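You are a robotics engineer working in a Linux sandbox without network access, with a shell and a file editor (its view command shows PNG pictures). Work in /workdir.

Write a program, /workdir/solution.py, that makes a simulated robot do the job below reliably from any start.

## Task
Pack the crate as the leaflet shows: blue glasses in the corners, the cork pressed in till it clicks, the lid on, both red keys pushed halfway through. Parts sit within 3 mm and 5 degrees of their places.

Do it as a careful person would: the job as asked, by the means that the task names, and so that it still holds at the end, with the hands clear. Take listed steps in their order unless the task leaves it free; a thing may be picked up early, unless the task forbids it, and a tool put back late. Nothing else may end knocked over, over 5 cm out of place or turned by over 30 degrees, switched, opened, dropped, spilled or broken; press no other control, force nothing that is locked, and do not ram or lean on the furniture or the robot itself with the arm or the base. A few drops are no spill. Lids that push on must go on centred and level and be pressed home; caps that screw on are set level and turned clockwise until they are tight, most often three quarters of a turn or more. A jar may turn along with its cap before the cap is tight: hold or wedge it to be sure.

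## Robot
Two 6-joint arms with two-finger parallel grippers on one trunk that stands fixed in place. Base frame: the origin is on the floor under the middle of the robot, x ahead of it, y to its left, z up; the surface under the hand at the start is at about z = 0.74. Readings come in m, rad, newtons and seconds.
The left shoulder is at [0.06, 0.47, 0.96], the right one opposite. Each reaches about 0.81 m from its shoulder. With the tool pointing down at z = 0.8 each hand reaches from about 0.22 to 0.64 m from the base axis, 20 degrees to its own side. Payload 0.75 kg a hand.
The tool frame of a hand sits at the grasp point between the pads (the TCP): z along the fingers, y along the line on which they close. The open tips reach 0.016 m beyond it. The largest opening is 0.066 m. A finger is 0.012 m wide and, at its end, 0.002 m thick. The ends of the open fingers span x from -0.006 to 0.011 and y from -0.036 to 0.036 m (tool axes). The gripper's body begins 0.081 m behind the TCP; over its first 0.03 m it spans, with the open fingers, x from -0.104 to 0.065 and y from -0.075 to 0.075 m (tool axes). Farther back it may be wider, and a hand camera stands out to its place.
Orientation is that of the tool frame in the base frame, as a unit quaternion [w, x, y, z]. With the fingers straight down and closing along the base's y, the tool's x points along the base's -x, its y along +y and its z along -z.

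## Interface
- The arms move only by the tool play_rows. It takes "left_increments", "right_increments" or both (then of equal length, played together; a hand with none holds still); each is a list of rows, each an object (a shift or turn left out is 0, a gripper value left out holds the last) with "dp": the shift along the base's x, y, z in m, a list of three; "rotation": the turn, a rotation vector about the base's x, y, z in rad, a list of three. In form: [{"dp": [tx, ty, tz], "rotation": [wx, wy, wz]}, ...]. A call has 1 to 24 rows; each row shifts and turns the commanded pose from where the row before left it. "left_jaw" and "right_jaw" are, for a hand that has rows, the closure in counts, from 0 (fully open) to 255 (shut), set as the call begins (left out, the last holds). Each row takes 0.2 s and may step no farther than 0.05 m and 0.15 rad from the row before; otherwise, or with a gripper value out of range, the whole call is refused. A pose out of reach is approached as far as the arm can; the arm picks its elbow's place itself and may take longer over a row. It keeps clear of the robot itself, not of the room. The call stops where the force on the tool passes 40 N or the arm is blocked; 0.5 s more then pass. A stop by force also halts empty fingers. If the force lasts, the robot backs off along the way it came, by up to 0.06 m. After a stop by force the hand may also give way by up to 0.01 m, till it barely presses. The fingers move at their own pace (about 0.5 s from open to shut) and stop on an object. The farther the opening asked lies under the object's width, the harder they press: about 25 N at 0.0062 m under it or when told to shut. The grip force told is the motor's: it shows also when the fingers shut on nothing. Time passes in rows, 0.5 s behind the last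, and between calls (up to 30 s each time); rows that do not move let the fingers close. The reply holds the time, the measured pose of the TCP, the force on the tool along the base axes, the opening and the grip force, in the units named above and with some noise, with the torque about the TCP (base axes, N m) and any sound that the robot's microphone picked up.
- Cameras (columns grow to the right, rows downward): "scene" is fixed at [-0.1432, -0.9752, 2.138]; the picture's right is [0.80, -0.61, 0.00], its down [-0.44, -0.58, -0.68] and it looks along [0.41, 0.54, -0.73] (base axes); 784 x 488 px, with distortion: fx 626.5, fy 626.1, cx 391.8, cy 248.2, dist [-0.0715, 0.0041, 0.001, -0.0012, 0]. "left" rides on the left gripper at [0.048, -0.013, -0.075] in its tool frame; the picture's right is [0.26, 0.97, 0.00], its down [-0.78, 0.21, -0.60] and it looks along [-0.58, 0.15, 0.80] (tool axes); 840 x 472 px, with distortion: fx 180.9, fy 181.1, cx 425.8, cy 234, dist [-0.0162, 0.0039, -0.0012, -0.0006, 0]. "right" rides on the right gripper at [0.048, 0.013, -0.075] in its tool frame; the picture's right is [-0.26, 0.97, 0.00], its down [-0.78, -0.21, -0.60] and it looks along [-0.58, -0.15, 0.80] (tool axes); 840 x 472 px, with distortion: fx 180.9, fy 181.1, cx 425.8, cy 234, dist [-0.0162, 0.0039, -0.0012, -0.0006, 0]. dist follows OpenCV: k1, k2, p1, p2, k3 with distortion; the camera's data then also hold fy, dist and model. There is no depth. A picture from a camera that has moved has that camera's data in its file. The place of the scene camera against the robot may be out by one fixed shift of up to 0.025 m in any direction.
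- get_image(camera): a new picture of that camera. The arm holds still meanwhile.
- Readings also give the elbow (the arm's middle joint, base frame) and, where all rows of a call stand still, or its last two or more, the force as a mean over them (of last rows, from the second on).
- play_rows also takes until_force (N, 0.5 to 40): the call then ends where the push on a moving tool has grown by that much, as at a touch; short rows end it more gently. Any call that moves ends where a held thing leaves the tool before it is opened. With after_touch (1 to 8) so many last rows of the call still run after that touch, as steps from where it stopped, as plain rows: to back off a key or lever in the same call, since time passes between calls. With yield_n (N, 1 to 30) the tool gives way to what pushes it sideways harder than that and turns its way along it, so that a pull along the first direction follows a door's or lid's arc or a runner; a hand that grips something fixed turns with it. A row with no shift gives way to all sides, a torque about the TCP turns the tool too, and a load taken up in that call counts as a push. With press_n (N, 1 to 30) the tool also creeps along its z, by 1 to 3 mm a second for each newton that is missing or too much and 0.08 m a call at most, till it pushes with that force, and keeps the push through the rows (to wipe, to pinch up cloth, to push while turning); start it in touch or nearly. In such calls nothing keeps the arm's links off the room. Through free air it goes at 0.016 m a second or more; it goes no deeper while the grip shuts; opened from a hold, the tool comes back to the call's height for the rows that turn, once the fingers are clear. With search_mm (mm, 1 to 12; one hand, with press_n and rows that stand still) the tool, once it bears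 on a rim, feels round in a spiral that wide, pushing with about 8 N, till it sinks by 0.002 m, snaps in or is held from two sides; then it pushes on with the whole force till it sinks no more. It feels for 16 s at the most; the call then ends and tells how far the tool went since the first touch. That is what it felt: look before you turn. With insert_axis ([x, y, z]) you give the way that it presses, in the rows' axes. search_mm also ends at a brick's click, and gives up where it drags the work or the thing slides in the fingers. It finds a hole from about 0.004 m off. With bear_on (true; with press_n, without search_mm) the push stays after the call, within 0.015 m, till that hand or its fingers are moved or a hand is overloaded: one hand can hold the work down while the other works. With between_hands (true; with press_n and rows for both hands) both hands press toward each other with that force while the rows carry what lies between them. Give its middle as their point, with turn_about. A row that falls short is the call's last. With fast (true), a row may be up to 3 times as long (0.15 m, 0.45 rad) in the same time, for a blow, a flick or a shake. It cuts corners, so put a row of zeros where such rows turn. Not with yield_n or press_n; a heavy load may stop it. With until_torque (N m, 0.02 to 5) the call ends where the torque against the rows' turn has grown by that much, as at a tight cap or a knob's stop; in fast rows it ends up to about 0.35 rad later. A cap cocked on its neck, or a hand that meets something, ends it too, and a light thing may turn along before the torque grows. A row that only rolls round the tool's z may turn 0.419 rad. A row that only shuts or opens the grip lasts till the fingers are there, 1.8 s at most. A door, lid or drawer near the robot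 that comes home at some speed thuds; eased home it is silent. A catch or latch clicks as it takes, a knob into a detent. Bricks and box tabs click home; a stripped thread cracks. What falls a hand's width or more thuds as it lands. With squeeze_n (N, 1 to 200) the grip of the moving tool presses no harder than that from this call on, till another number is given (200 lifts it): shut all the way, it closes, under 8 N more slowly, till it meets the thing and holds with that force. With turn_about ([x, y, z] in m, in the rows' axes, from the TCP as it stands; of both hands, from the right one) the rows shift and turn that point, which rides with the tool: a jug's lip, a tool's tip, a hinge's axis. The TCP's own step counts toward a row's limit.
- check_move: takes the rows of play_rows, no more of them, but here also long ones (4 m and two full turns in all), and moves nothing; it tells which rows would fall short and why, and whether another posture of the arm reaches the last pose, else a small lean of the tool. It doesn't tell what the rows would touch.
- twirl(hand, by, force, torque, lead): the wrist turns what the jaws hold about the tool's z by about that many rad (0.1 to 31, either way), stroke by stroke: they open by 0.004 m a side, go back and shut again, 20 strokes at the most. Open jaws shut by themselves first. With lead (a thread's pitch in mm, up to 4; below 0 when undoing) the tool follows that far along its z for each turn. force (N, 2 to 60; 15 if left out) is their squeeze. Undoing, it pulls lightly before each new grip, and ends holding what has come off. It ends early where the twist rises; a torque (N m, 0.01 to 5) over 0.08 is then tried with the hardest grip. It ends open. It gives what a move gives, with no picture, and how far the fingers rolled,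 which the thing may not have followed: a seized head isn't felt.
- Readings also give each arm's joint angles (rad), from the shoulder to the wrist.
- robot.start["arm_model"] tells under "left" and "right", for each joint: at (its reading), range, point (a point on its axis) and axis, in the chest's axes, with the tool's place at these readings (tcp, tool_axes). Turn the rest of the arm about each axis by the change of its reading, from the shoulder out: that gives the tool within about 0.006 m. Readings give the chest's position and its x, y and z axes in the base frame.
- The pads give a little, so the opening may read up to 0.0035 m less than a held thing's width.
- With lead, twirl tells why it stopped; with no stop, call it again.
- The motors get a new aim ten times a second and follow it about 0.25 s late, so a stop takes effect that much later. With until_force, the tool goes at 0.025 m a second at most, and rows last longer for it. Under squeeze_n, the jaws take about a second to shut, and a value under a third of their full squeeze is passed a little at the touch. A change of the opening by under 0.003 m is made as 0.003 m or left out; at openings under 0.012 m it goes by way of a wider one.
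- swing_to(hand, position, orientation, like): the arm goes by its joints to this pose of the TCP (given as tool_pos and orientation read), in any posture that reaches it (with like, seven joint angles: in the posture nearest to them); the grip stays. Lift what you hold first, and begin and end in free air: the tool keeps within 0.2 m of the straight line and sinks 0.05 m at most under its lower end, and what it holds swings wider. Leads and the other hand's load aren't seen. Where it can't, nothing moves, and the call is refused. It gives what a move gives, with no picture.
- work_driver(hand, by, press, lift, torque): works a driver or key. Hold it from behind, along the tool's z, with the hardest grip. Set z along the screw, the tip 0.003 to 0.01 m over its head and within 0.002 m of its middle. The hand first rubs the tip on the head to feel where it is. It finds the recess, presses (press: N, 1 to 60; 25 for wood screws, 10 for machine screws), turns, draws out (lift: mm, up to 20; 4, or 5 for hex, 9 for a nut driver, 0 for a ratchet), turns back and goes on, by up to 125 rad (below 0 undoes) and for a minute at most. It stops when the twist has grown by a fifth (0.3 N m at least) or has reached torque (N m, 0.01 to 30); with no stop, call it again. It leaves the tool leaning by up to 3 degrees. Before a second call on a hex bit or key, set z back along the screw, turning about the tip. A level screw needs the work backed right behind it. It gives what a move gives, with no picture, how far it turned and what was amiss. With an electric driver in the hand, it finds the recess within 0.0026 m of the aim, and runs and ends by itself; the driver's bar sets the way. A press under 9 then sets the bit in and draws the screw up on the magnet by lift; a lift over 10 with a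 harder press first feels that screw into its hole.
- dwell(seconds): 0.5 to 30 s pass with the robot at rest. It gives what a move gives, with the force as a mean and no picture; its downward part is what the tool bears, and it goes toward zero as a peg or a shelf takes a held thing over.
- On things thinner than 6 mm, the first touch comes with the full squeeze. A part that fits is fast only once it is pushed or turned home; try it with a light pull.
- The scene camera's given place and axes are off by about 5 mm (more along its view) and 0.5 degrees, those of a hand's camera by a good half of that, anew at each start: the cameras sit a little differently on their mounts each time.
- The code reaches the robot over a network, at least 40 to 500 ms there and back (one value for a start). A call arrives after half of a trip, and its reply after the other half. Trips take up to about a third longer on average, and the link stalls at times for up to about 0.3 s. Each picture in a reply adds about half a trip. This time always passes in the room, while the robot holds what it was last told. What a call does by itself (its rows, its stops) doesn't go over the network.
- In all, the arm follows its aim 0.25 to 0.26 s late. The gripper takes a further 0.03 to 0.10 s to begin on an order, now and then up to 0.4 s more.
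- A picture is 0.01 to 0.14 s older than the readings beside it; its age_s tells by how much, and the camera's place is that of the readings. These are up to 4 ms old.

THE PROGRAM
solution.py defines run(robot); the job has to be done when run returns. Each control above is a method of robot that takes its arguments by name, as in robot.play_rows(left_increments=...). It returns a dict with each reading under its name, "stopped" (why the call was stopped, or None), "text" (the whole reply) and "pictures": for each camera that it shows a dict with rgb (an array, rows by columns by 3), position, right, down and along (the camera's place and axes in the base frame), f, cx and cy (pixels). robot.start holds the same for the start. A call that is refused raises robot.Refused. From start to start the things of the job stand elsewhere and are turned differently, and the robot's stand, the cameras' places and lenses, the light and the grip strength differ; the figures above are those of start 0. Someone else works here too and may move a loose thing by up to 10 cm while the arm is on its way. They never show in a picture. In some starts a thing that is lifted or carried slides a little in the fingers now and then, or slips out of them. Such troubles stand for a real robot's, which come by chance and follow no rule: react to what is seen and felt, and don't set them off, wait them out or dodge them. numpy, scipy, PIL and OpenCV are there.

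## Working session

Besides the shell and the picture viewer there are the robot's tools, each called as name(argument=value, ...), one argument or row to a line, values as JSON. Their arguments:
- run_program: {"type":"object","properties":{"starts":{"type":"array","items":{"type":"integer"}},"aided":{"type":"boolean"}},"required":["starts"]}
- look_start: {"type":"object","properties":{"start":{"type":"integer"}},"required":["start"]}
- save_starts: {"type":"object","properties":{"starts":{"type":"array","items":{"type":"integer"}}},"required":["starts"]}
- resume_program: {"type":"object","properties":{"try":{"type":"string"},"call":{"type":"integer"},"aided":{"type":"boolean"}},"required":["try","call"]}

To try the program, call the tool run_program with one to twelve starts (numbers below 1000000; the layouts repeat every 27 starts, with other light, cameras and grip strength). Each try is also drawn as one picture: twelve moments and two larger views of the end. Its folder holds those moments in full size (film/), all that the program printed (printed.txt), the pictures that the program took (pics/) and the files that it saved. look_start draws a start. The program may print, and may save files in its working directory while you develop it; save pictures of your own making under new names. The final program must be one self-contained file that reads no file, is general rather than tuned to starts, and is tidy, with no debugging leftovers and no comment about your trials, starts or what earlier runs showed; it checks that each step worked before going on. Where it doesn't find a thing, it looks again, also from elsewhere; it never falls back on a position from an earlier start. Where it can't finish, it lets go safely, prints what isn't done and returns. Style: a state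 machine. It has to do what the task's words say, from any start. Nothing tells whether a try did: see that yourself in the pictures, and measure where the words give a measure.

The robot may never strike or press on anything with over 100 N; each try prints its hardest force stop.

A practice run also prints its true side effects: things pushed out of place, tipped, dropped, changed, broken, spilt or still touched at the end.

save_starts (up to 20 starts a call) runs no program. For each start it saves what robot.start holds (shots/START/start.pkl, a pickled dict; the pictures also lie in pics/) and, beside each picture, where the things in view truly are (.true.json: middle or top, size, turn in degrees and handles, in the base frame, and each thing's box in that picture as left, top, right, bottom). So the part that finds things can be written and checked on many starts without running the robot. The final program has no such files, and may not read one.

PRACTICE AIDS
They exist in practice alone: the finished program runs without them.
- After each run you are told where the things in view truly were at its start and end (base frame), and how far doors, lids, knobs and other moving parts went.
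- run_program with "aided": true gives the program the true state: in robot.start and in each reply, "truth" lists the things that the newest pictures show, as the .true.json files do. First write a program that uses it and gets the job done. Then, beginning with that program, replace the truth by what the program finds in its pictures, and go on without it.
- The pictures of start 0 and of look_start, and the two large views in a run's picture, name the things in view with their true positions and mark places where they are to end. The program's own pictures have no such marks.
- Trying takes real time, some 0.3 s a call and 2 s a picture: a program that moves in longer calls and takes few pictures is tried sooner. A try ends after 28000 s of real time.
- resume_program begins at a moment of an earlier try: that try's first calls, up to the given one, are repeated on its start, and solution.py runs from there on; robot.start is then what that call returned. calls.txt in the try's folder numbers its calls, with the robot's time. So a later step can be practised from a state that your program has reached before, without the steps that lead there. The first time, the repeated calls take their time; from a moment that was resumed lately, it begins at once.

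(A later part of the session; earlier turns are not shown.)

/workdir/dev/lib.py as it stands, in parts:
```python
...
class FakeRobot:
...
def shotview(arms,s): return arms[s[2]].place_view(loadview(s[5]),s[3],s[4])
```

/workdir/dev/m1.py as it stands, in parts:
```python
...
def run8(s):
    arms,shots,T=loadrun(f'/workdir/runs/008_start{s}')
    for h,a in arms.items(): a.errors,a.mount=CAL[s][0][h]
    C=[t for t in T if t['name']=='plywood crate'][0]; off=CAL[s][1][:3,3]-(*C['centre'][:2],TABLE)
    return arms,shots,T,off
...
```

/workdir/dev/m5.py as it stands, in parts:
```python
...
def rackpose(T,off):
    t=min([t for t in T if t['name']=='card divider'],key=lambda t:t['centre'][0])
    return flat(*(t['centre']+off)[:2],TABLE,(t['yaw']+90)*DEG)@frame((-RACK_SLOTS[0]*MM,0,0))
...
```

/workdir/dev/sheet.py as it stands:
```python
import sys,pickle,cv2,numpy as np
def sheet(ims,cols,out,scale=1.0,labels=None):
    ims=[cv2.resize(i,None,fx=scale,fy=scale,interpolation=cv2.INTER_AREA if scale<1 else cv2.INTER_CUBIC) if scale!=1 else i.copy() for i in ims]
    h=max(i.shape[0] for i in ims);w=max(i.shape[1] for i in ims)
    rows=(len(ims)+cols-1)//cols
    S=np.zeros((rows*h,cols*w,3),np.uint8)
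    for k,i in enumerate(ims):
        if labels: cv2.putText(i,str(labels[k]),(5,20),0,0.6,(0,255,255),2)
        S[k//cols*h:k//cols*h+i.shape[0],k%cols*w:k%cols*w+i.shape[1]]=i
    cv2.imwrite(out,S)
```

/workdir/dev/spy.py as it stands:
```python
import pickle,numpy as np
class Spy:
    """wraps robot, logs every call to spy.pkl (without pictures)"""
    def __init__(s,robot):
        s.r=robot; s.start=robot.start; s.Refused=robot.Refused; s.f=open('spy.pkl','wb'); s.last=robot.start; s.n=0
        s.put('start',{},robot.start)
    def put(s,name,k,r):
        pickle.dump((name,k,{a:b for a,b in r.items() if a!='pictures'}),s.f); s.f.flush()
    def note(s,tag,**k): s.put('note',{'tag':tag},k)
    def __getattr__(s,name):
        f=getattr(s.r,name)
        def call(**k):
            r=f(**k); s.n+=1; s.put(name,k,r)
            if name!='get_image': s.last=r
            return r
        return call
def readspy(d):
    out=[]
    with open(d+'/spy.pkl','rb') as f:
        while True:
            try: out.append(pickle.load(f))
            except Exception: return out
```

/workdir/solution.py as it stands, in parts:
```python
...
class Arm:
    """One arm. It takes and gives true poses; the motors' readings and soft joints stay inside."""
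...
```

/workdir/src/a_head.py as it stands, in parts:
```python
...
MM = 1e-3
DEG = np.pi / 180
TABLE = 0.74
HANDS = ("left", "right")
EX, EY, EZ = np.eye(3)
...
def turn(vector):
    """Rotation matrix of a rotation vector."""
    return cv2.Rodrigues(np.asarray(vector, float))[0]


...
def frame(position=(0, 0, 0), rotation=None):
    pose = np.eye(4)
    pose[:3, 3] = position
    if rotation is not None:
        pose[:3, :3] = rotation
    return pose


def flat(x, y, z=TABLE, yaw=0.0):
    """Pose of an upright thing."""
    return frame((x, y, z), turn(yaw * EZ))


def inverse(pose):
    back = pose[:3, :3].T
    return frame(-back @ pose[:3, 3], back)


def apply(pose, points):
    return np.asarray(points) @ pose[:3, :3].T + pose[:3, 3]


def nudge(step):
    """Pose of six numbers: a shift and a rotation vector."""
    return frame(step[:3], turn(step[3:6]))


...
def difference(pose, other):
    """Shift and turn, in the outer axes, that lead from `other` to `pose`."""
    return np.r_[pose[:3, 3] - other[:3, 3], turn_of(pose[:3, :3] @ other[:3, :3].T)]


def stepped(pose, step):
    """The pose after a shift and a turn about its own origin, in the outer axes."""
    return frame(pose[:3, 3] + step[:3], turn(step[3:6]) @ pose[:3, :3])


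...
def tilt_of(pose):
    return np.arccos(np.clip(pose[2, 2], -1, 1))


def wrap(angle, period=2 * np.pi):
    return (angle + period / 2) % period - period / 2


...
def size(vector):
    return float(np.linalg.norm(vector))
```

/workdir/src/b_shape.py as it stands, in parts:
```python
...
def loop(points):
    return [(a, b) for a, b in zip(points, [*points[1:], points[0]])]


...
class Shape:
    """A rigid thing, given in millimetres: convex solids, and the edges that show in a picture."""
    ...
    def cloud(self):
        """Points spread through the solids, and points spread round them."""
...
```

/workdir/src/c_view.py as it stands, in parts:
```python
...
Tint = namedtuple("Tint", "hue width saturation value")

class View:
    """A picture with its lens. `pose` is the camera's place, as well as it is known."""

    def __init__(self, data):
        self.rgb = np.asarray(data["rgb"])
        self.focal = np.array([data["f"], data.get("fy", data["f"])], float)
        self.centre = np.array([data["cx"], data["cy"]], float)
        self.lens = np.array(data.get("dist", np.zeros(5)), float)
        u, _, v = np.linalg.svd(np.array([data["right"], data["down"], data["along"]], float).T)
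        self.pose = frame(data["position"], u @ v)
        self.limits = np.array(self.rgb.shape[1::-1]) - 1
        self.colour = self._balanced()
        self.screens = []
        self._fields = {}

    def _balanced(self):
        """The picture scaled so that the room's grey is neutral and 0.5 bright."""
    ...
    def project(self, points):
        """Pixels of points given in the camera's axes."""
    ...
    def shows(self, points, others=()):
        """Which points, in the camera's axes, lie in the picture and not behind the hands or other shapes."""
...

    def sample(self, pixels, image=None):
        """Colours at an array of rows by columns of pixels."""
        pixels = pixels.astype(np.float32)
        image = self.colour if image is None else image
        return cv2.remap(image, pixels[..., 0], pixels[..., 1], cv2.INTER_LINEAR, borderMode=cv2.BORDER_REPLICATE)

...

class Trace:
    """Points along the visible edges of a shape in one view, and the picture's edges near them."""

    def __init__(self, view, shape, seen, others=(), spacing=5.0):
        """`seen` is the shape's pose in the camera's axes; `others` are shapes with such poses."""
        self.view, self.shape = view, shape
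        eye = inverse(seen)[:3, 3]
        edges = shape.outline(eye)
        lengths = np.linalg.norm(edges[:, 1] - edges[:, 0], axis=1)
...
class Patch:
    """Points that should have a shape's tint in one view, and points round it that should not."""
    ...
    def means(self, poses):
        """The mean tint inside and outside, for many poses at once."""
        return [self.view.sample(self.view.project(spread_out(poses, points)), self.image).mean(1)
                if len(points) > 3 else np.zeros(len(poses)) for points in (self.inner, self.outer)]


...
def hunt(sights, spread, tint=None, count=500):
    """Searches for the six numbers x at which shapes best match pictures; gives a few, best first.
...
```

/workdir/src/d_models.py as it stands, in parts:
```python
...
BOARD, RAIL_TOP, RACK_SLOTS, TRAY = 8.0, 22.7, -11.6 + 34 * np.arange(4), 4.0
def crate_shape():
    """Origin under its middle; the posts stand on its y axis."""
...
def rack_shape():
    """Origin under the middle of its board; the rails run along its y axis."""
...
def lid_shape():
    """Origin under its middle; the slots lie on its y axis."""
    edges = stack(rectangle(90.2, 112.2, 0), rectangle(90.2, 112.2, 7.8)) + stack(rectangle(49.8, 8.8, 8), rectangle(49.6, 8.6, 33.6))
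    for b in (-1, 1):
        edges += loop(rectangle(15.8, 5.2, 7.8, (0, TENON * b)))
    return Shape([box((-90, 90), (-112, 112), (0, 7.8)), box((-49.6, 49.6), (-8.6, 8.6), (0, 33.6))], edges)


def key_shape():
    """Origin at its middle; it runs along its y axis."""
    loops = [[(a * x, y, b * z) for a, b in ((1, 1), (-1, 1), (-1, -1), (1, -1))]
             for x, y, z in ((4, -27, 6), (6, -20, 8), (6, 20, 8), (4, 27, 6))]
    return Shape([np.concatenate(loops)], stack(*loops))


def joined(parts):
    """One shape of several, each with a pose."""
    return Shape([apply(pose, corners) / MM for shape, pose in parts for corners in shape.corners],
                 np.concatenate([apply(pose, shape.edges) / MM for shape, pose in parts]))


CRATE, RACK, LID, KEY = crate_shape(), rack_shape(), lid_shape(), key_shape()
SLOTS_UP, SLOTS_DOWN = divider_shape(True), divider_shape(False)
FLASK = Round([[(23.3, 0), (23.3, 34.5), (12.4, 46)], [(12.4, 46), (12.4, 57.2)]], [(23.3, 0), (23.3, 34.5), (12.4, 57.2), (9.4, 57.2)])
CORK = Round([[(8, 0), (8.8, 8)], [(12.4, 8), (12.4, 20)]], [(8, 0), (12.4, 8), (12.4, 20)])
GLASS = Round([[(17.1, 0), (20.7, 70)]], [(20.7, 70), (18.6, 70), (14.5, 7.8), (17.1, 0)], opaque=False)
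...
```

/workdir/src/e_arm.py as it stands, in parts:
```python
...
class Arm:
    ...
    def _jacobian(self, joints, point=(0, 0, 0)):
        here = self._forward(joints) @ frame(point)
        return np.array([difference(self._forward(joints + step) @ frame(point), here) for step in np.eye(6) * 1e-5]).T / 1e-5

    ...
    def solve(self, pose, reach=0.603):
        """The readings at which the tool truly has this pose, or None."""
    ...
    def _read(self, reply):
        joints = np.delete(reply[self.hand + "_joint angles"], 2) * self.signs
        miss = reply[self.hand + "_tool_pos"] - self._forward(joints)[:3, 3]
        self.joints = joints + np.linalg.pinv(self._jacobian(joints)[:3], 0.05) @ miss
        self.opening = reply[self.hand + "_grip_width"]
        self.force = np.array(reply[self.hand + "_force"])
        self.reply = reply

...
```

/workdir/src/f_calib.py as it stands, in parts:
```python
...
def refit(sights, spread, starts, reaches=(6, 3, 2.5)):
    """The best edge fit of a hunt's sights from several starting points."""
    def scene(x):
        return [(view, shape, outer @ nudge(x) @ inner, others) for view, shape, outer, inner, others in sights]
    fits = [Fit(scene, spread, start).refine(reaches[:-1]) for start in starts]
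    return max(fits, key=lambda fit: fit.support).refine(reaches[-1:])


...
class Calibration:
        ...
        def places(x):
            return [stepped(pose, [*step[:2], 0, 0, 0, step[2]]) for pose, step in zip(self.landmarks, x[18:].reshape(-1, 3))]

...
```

View /workdir/v/a.png

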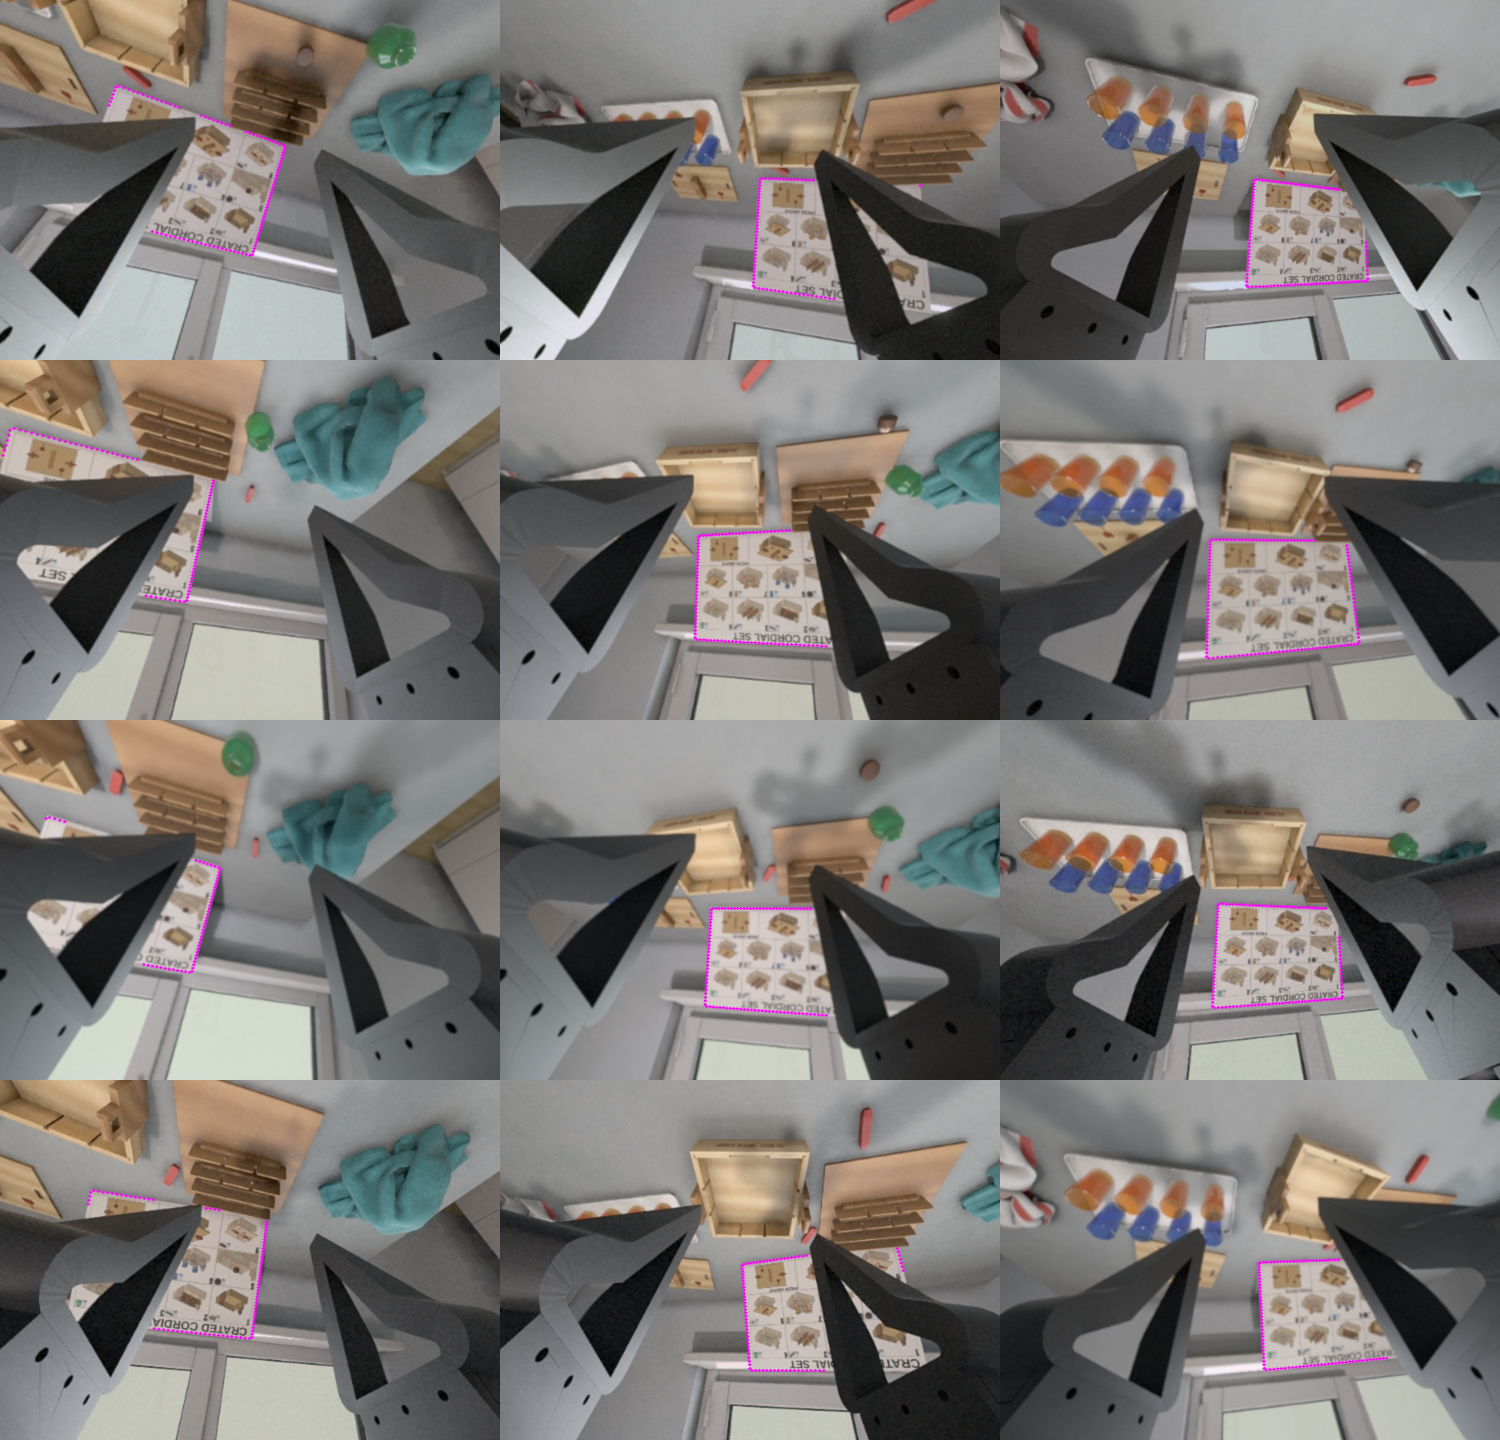

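```bash
cd /workdir
python - <<'E'
s=open('src/c_view.py').read()
a=s.index('class View:'); b=s.index('    def sample(self'); c=s.index('class Trace:')
view=s[a:b]; rest=s[b:c].rstrip('\n')
pic='''class Picture:
    """Colours, and the fields that are worked out from them."""

    def __init__(self, colour):
        self.colour = colour
        self._fields = {}

'''+rest+'\n\n\n'
view=view.replace('class View:','class View(Picture):').replace('''        self.colour = self._balanced()
        self.screens = []
        self._fields = {}
''','''        self.screens = []
        super().__init__(self._balanced())
''').rstrip('\n')+'\n\n\n'
open('src/c_view.py','w').write(s[:a]+pic+view+s[c:])
s=open('src/d_models.py').read()
s=s.replace('''def joined(parts):''','''def leaflet_shape():
    """Origin at the middle of its foot; it leans back along its x axis."""
    sheet = [(height * np.sin(0.5), y, 1 + height * np.cos(0.5)) for y, height in ((-210, 0), (210, 0), (210, 297), (-210, 297))]
    return Shape([sheet + [(145, y, z) for y in (-210, 210) for z in (0, 260)]], loop(sheet))


def joined(parts):''').replace('CRATE, RACK, LID, KEY = crate_shape(), rack_shape(), lid_shape(), key_shape()','CRATE, RACK, LID, KEY, LEAFLET = crate_shape(), rack_shape(), lid_shape(), key_shape(), leaflet_shape()')
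open('src/d_models.py','w').write(s)
E
cat > src/g_world.py <<'E'
# ---------------------------------------------------------------- what stands on the table

WOOD, BROWN = Tint(29, 14, 0.27, 0.12), Tint(19, 18, 0.14, 0.08)
RED, GREEN, BLUE, ORANGE = Tint(3, 11, 0.38, 0.15), Tint(130, 22, 0.3, 0.1), Tint(228, 22, 0.35, 0.15), Tint(21, 14, 0.5, 0.3)


class Kind:
    """A sort of thing. `period` is the turn after which it looks the same, 0 if round; `rests` are its ways to lie."""

    def __init__(self, name, shape, tint, period, rests=(), wobble=0.7 * DEG):
        self.name, self.shape, self.tint, self.period, self.wobble = name, shape, tint, period, wobble
        self.rests = [frame(rotation=turn(vector)) for vector in ((0, 0, 0), *rests)]
        for rest in self.rests:
            rest[:3, 3] = -apply(rest, shape.middle) * (1, 1, 0) - apply(rest, shape.vertices)[:, 2].min() * EZ


def rack_places():
    return [frame((x * MM, 0, BOARD * MM)) for x in RACK_SLOTS]


class Kinds:
    crate = Kind("crate", CRATE, WOOD, np.pi)
    rack = Kind("rack", RACK, WOOD, 2 * np.pi)
    full_rack = Kind("rack", joined([(RACK, np.eye(4)), *zip([SLOTS_UP] * 2 + [SLOTS_DOWN] * 2, rack_places())]), WOOD, 2 * np.pi)
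    leaflet = Kind("leaflet", LEAFLET, None, 2 * np.pi)
    slots_up = Kind("divider with its slots up", SLOTS_UP, None, np.pi, wobble=2 * DEG)
    slots_down = Kind("divider with its slots down", SLOTS_DOWN, None, np.pi, wobble=2 * DEG)
    flask = Kind("flask", FLASK, GREEN, 0, wobble=8 * DEG)
    cork = Kind("cork", CORK, BROWN, 0, wobble=4 * DEG)
    blue = Kind("blue glass", GLASS, BLUE, 0)
    orange = Kind("orange glass", GLASS, ORANGE, 0)
    lid = Kind("lid", LID, WOOD, np.pi)
    key = Kind("key", KEY, RED, np.pi, [(0, np.pi / 2, 0)], 7 * DEG)


class Thing:
    """One thing, at a pose relative to what carries it: an arm, another thing or the room."""

    def __init__(self, kind, local, parent=None):
        self.kind, self.shape, self.local, self.parent = kind, kind.shape, local, parent

    @property
    def pose(self):
        return self.local if self.parent is None else self.parent.pose @ self.local

    @property
    def middle(self):
        return apply(self.pose, self.shape.middle)

    def put(self, pose, parent=None):
        self.local, self.parent = pose if parent is None else inverse(parent.pose) @ pose, parent


def in_view(view, things):
    """Things as shapes with poses in a camera's axes."""
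    back = inverse(view.pose)
    return [(thing.shape, back @ thing.pose) for thing in things]


Match = namedtuple("Match", "pose support tint count")


class Chart(Picture):
    """The table seen from straight above, pieced together from views."""

    CELL, CORNER, CELLS, LEVEL = 3 * MM, np.array([0.15, -0.66]), (250, 440), TABLE + 16 * MM

    def __init__(self, views):
        self.places = self.CORNER + self.CELL * np.moveaxis(np.indices(self.CELLS), 0, -1)
        points = np.dstack([self.places, np.full(self.CELLS, self.LEVEL)]).reshape(-1, 3)
        colour, total = np.full((len(points), 3), 5e-7), np.full(len(points), 1e-6)
        for view in views:
            seen = apply(inverse(view.pose), points)
            weight = ((view.pose[2, 3] - self.LEVEL) / (seen * seen).sum(1)) ** 4
            good = weight > 0.5
            good[good] = view.shows(seen[good])
            colour += (weight * good)[:, None] * view.sample(view.project(seen).reshape(*self.CELLS, 2)).reshape(-1, 3)
            total += weight * good
        super().__init__((colour / total[:, None]).reshape(*self.CELLS, 3).astype(np.float32))

    def footprint(self, points, middle, cells):
        """The outline of points, filled, in a picture whose corner lies at `middle` less half its size."""
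        image = np.zeros(cells, np.uint8)
        corners = ((points[:, :2] - middle) / self.CELL + np.array(cells) // 2)[:, ::-1]
        cv2.fillConvexPoly(image, cv2.convexHull((corners * 16).round().astype(np.int32)), 255, cv2.LINE_AA, 4)
        return image.astype(np.float32) / 255

    def seeds(self, kind, rest, taken, count):
        """Poses at which the chart has the kind's tint and outline, away from the taken things."""
        period = kind.period or 2 * np.pi * (rest[2, 2] < 0.9)
        yaws = np.arange(0, period + 1e-9 * (period == 0), 10 * DEG)
        free = np.ones(self.CELLS, np.float32)
        for thing in taken:
            free *= 1 - self.footprint(apply(thing.pose, thing.shape.vertices), self.places[self.CELLS[0] // 2, self.CELLS[1] // 2], self.CELLS)
        stain, grain, scores = self.stain(kind.tint) * free, self.grain(0.7) * free[..., None], []
        for yaw in yaws:
            inner = self.footprint(apply(flat(0, 0, 0, yaw) @ rest, kind.shape.vertices), 0, [2 * int(kind.shape.radius / self.CELL) + 13] * 2)
            outer = cv2.dilate(inner, np.ones((9, 9))) - cv2.dilate(inner, np.ones((3, 3)))
            rim = Picture(np.dstack([inner] * 3)).grain(0.7)
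            rim = rim / np.linalg.norm(rim, axis=2).sum()
            scores.append(cv2.filter2D(stain, -1, inner / inner.sum() - 0.6 * outer / outer.sum())
                          + sum(cv2.filter2D(grain[..., k], -1, 1.5 * rim[..., k]) for k in range(2)))
        scores, seeds = np.array(scores), []
        while len(seeds) < count and scores.max() > 0.3:
            k, row, column = np.unravel_index(scores.argmax(), scores.shape)
            seeds.append(flat(*self.places[row, column], yaw=yaws[k]) @ rest)
            near = np.linalg.norm(self.places - self.places[row, column], axis=2) < 0.8 * kind.shape.radius
            square = np.ptp(kind.shape.vertices[:, :2], axis=0).std() < 0.15 * kind.shape.radius
            scores[(abs(wrap(yaws - yaws[k], period or 1)) < (45 * DEG if square else 9))[:, None, None] & near] = 0
        return seeds


class World:
    """The things that have been found."""

    def __init__(self):
        self.things = []

    def all(self, *kinds):
        return [thing for thing in self.things if thing.kind in kinds]

    def one(self, kind):
        return next(iter(self.all(kind)), None)

    def add(self, kind, pose, parent=None):
        self.things.append(Thing(kind, pose, parent))
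        return self.things[-1]

    def apart_from(self, *things):
        return [thing for thing in self.things if thing not in things]

    def ground(self, point):
        """The height of what lies under a point."""
        rack = self.one(Kinds.rack)
        on_board = rack and (abs(apply(inverse(rack.pose), point)[:2]) < RACK.high[:2]).all()
        return TABLE + BOARD * MM * bool(on_board)

    def match(self, kind, pose, views, spread, others, most=4):
        """Fits a thing near a pose to the views that show it best."""
        centre = frame(apply(pose, kind.shape.middle))
        sights = []
        for view in views:
            back, around = inverse(view.pose), in_view(view, others)
            share = view.shows(apply(back @ pose, kind.shape.cloud[0]), around).mean()
            if share > 0.15:
                sights.append((share / size(centre[:3, 3] - view.pose[:3, 3]) ** 2, (view, kind.shape, back @ centre, inverse(centre) @ pose, around)))
        sights = [sight for _, sight in sorted(sights, key=lambda entry: -entry[0])[:most]]
        if not sights:
            return Match(pose, 0.0, 0.0, 0)
        fit = refit(sights, 1.5 * spread, hunt(sights, spread, kind.tint, 300)[[0, 6]], (4, 2.5, 2))
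        pose = centre @ nudge(fit.x) @ inverse(centre) @ pose
        tint = 1.0
        if kind.tint:
            patches = [(Patch(view, shape, kind.tint, outer @ nudge(fit.x) @ inner, around), outer @ nudge(fit.x) @ inner) for view, shape, outer, inner, around in sights]
            tint = np.average([patch.means(seen[None])[0][0] for patch, seen in patches], weights=[patch.share + 1e-6 for patch, _ in patches])
        return Match(pose, fit.support, tint, fit.count)

    def candidates(self, kind, chart, views, count):
        """Matches of a kind, best first, apart from the things that are known."""
        small = kind.shape.radius < 0.04
        taken = [thing for thing in self.things if not (small and thing.kind is Kinds.rack)]
        spread = np.array([7 * MM, 7 * MM, 2.5 * MM, kind.wobble, kind.wobble, 6 * DEG if kind.period else 0.1 * DEG])
        matches = []
        for rest in kind.rests:
            for seed in chart.seeds(kind, rest, taken, count):
                seed[2, 3] += self.ground(seed[:3, 3]) - TABLE + TRAY * MM * (kind.shape is GLASS)
                matches.append(self.match(kind, seed, views, spread, self.things))
        return sorted(matches, key=lambda match: -match.support * min(match.tint + 0.3, 1))
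E
cd dev && cat > d3.py <<'E'
from m5 import *
import sys
for s in map(int,sys.argv[1:]):
    arms,shots,T,off=run8(s); V=[shotview(arms,x) for x in shots[:16]]; t0=time.time(); ch=Chart(V); W=World(); print('==',s,'chart %.1f'%(time.time()-t0))
    for kind,n,name in ((Kinds.crate,1,'plywood crate'),(Kinds.full_rack,1,''),(Kinds.lid,1,'crate lid'),(Kinds.blue,4,'blue cordial glass'),(Kinds.orange,4,'orange cordial glass'),(Kinds.flask,1,'green flask'),(Kinds.key,2,'red lid key'),(Kinds.cork,1,'cork stopper')):
        t0=time.time(); M=W.candidates(kind,ch,V,n+(7 if kind is Kinds.full_rack else 5 if kind is Kinds.crate else 3)); out=[]
        for m in M[:n*len(kind.rests)+2]:
            c=apply(m.pose,kind.shape.middle); d=min([size((c-off-t['centre'])[:2]) for t in T if t['name']==name]+[.099])
            out.append('%.2f/%.2f(%.0fmm%s)'%(m.support,m.tint,d/MM,' t%.0f'%(tilt_of(m.pose)/DEG) if kind.wobble>.05 else ''))
        print(kind.name,'%.1fs'%(time.time()-t0),len(M),*out)
        for m in M:
            if kind is Kinds.full_rack:
                r=W.add(Kinds.rack,m.pose)
                for k,p in zip([Kinds.slots_up]*2+[Kinds.slots_down]*2,rack_places()): W.add(k,p,r)
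                print('   ',difference(m.pose,rackpose(T,off))*1000); break
            if len(W.all(kind))<n and all(size(t.middle-apply(m.pose,kind.shape.middle))>.02 for t in W.all(kind)): W.add(kind,m.pose)
E
export OMP_NUM_THREADS=1 OPENBLAS_NUM_THREADS=1; (python d3.py 6 16 10 > /tmp/a.txt &  python d3.py 3 7 17 > /tmp/b.txt; wait); cat /tmp/a.txt /tmp/b.txt
```

```text
== 6 chart 0.8
crate 2.4s 6 0.75/0.93(0mm) 0.62/0.90(0mm) 0.26/0.88(99mm)
rack 3.0s 8 0.75/1.00(99mm) 0.42/0.84(99mm) 0.35/0.90(99mm)
    [  0.63  -0.43  -0.58 -10.27  -4.68  -2.69]
lid 0.8s 4 0.78/0.98(1mm) 0.44/0.41(99mm) 0.36/0.39(99mm)
blue glass 1.3s 7 0.65/0.88(1mm) 0.62/0.78(1mm) 0.58/0.83(2mm) 0.50/0.77(0mm) 0.42/0.73(3mm) 0.60/0.00(66mm)
orange glass 1.3s 7 0.61/0.87(1mm) 0.58/0.89(67mm) 0.58/0.82(1mm) 0.58/0.89(67mm) 0.57/0.81(1mm) 0.34/0.01(99mm)
flask 0.7s 4 0.57/0.93(0mm t2) 0.44/0.00(99mm t21) 0.43/0.00(99mm t30)
key 1.6s 10 0.73/0.98(1mm t2) 0.71/0.99(1mm t1) 0.61/0.92(1mm t72) 0.59/0.92(1mm t103) 0.59/0.35(99mm t16) 0.56/0.32(99mm t99)
cork 0.5s 4 0.74/0.96(99mm t2) 0.40/0.36(99mm t12) 0.31/0.27(99mm t9)
== 16 chart 0.7
crate 2.1s 6 0.79/0.95(0mm) 0.65/0.90(0mm) 0.33/0.93(99mm)
rack 2.9s 8 0.76/0.93(99mm) 0.50/0.94(99mm) 0.44/0.93(99mm)
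    [  0.8   -0.55   0.35  -5.09  -3.21 -13.  ]
lid 0.8s 4 0.78/1.00(3mm) 0.44/0.17(99mm) 0.30/0.27(99mm)
blue glass 1.2s 7 0.68/0.84(3mm) 0.66/0.87(3mm) 0.64/0.82(4mm) 0.63/0.80(3mm) 0.65/0.00(68mm) 0.61/0.00(69mm)
orange glass 1.3s 7 0.65/0.83(2mm) 0.62/0.92(3mm) 0.60/0.91(3mm) 0.60/0.85(67mm) 0.42/0.31(99mm) 0.34/0.30(99mm)
flask 0.8s 4 0.61/0.88(1mm t14) 0.56/0.88(2mm t12) 0.58/0.00(99mm t27)
key 1.6s 10 0.80/0.86(1mm t1) 0.78/1.00(1mm t0) 0.69/0.90(2mm t85) 0.66/0.59(99mm t12) 0.66/0.51(99mm t103) 0.52/0.85(6mm t76)
cork 0.6s 4 0.79/0.98(99mm t3) 0.42/0.86(99mm t5) 0.33/0.74(99mm t2)
== 10 chart 0.7
crate 2.1s 6 0.80/0.98(0mm) 0.62/0.91(0mm) 0.30/0.72(99mm)
rack 3.2s 8 0.74/0.98(99mm) 0.48/0.86(99mm) 0.41/0.98(99mm)
    [ 0.47  0.73 -1.04  4.12  1.13  1.44]
lid 0.9s 4 0.80/0.99(2mm) 0.36/0.37(99mm) 0.37/0.35(99mm)
blue glass 1.2s 7 0.67/0.82(2mm) 0.64/0.78(2mm) 0.62/0.69(3mm) 0.57/0.78(2mm) 0.46/0.80(5mm) 0.62/0.00(66mm)
orange glass 1.3s 7 0.66/0.76(2mm) 0.64/0.75(1mm) 0.57/0.78(2mm) 0.52/0.89(66mm) 0.46/0.05(99mm) 0.33/0.00(99mm)
flask 0.6s 4 0.57/0.77(2mm t1) 0.58/0.00(99mm t28) 0.36/0.00(99mm t9)
key 1.6s 10 0.73/0.92(1mm t1) 0.73/0.95(0mm t89) 0.60/0.83(1mm t104) 0.56/0.95(1mm t9) 0.51/0.44(99mm t81) 0.53/0.39(99mm t8)
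cork 0.7s 4 0.74/0.98(99mm t4) 0.64/0.57(99mm t5) 0.42/0.97(99mm t6)
== 3 chart 0.9
crate 2.5s 6 0.78/0.91(0mm) 0.62/0.85(0mm) 0.30/0.70(99mm)
rack 3.2s 8 0.76/0.94(99mm) 0.46/0.91(99mm) 0.43/1.00(99mm)
    [-1.87 -0.06  0.05  0.94 -2.09  1.43]
lid 1.1s 4 0.81/0.99(3mm) 0.43/0.35(99mm) 0.39/0.35(99mm)
blue glass 1.3s 7 0.68/0.84(2mm) 0.66/0.85(2mm) 0.62/0.82(2mm) 0.56/0.90(3mm) 0.55/0.83(3mm) 0.61/0.00(65mm)
orange glass 1.3s 7 0.65/0.78(2mm) 0.64/0.83(2mm) 0.62/0.76(2mm) 0.61/0.69(1mm) 0.30/0.59(99mm) 0.36/0.17(99mm)
flask 0.7s 4 0.64/0.88(3mm t24) 0.51/0.12(99mm t27) 0.61/0.00(99mm t35)
key 1.9s 10 0.75/0.98(2mm t0) 0.75/0.66(2mm t1) 0.74/0.66(2mm t102) 0.61/0.91(2mm t78) 0.58/0.50(99mm t17) 0.61/0.46(99mm t107)
cork 0.7s 4 0.74/0.98(99mm t4) 0.43/0.60(99mm t10) 0.36/1.00(99mm t5)
== 7 chart 0.7
crate 2.1s 6 0.76/0.97(0mm) 0.63/0.90(0mm) 0.26/0.84(99mm)
rack 3.1s 8 0.77/0.99(99mm) 0.36/1.00(99mm) 0.35/0.88(99mm)
    [-0.37  1.   -0.96  1.39 -1.73  2.1 ]
lid 0.9s 4 0.77/0.98(1mm) 0.47/1.00(99mm) 0.43/0.37(99mm)
blue glass 1.3s 7 0.59/0.90(2mm) 0.59/0.83(2mm) 0.58/0.83(1mm) 0.58/0.85(3mm) 0.48/0.84(2mm) 0.63/0.00(66mm)
orange glass 1.4s 7 0.63/0.87(0mm) 0.59/0.87(0mm) 0.58/0.87(0mm) 0.58/0.82(1mm) 0.52/0.81(0mm) 0.42/0.32(99mm)
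flask 0.7s 4 0.66/0.91(1mm t13) 0.41/0.09(59mm t12) 0.53/0.00(99mm t31)
key 1.6s 10 0.76/1.00(1mm t2) 0.74/0.86(1mm t1) 0.65/0.77(2mm t97) 0.54/0.83(2mm t88) 0.67/0.38(99mm t14) 0.58/0.42(99mm t79)
cork 0.6s 4 0.62/0.91(3mm t7) 0.41/0.89(99mm t2) 0.43/0.00(99mm t9)
== 17 chart 0.8
crate 2.4s 6 0.76/0.98(0mm) 0.61/0.92(0mm) 0.31/0.88(99mm)
rack 3.0s 8 0.80/0.99(99mm) 0.49/0.99(99mm) 0.46/0.87(99mm)
    [-0.28  0.03 -0.07  5.08  1.64  3.59]
lid 0.9s 4 0.70/0.99(2mm) 0.36/0.59(99mm) 0.41/0.31(99mm)
blue glass 1.3s 7 0.61/0.84(2mm) 0.59/0.91(1mm) 0.53/0.84(3mm) 0.51/0.86(2mm) 0.65/0.00(65mm) 0.59/0.00(65mm)
orange glass 1.3s 7 0.65/0.79(1mm) 0.60/0.82(2mm) 0.57/0.79(2mm) 0.54/0.82(66mm) 0.26/0.34(99mm) 0.34/0.01(99mm)
flask 0.7s 4 0.60/0.96(0mm t4) 0.52/0.00(99mm t28) 0.50/0.00(99mm t15)
key 1.7s 10 0.73/0.98(1mm t88) 0.72/0.99(1mm t2) 0.70/0.98(2mm t99) 0.64/0.99(1mm t10) 0.57/0.47(99mm t12) 0.54/0.35(99mm t9)
cork 0.5s 4 0.63/0.97(99mm t3) 0.48/0.68(99mm t17) 0.28/0.24(99mm t2)
```

```bash
cd /workdir/dev && cat > k1.py <<'E'
from lib import *
X={h:[] for h in HANDS}
for s in (6,16,10,3,7,17):
    L=readspy(f'/workdir/runs/008_start{s}'); arms={h:Arm(FakeRobot(L[0][2]),h) for h in HANDS}; cmd={}
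    for name,k,r in L:
        if name=='swing_to': cmd[k['hand']]=frame(k['position'],Rotation.from_quat(np.roll(k['orientation'],-1)).as_matrix())
        if name=='play_rows':
            for h in HANDS:
                for row in k.get(h+'_increments',[]): cmd[h]=stepped(cmd[h],np.r_[row['dp'],row['rotation']])
                if h+'_increments' in k:
                    a=arms[h]; a._read(r); aim=a.solve(cmd[h],.606)
                    if aim is not None: X[h].append((s,aim-a.joints,a._jacobian(a.joints).T@np.r_[r[h+'_force'],r[h+'_wrist_torque']],a.joints))
print(r['text'][:900])
for h in HANDS:
    D=np.array([x[1] for x in X[h]]); T=np.array([x[2] for x in X[h]]); Q=np.array([x[3] for x in X[h]])
    fo=.3*np.sin(Q[:,1]+Q[:,2]); wr=.306*np.sin(Q[:,1]+.197)+fo
    for j in range(6):
        A=np.c_[D[:,j],fo,wr,np.ones(len(D))]; ok=np.ones(len(D),bool)
        for _ in range(4):
            c=np.linalg.lstsq(A[ok],T[ok,j],rcond=None)[0]; e=T[:,j]-A@c; ok=abs(e)<2.5*e[ok].std()
        print(h,j,c,'res',e[ok].std().round(3),'sd',T[:,j].std().round(3),(D[:,j].std()*1000).round(1),ok.mean().round(2))
E
python k1.py
```

```text
Traceback (most recent call last):
  File "/workdir/dev/k1.py", line 13, in <module>
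    print(r['text'][:900])
          ~^^^^^^^^
KeyError: 'text'
```

```bash
cd /workdir/dev && sed -i "s/print(r\['text'\]\[:900\])/print({k:v for k,v in [x for x in L if x[0]=='play_rows'][-1][2].items() if k!='truth' and 'right' not in k})/" k1.py && python k1.py
```

```text
{'stopped': None, 'time': 308.7, 'left_tool_pos': [0.3334, 0.3567, 1.0046], 'left_orientation': [0.102, 0.192, 0.976, -0.022], 'left_force': [-0.8, 0.4, 0.2], 'left_wrist_torque': [-0.01, -0.03, 0.0], 'left_grip_width': 0.0659, 'left_finger_force': 0.1, 'left_joint angles': [0.391, -0.323, 0.0, 2.107, 0.005, 1.148, -0.002], 'left_elbow': [0.024, 0.4849, 1.2632], 'chest position': [0.0, 0.0, 0.9599], 'chest axes': [[1.0, 0.0, 0.0], [0.0, 1.0, 0.0], [0.0, 0.0, 1.0]]}
left 0 [-8.48  0.11  0.11 -0.08] res 0.247 sd 0.27 3.7 0.98
left 1 [-7.58  2.67 -0.14 -0.6 ] res 0.502 sd 0.575 28.1 0.99
left 2 [-51.44   0.89  -0.43  -0.33] res 0.639 sd 0.896 15.1 0.96
left 3 [-0.19 -0.32  0.11  0.03] res 0.084 sd 0.094 19.8 0.97
left 4 [ 1.78 -0.91  1.51 -0.34] res 0.516 sd 0.565 22.2 0.98
left 5 [ 0.04 -0.01  0.03 -0.01] res 0.022 sd 0.025 22.3 0.98
right 0 [-13.33  -0.25   0.08   0.02] res 0.274 sd 0.309 2.8 0.97
right 1 [-15.77   3.06  -0.28  -0.89] res 0.518 sd 0.632 20.1 0.99
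right 2 [-72.04  -0.67   0.68  -0.6 ] res 0.52 sd 0.88 9.2 0.95
right 3 [ 0.57  0.22 -0.04 -0.04] res 0.094 sd 0.102 6.3 0.98
right 4 [27.05  0.32  1.31 -0.62] res 0.494 sd 0.57 5.6 0.97
right 5 [-0.23  0.07 -0.01 -0.02] res 0.022 sd 0.024 7.0 0.98
```

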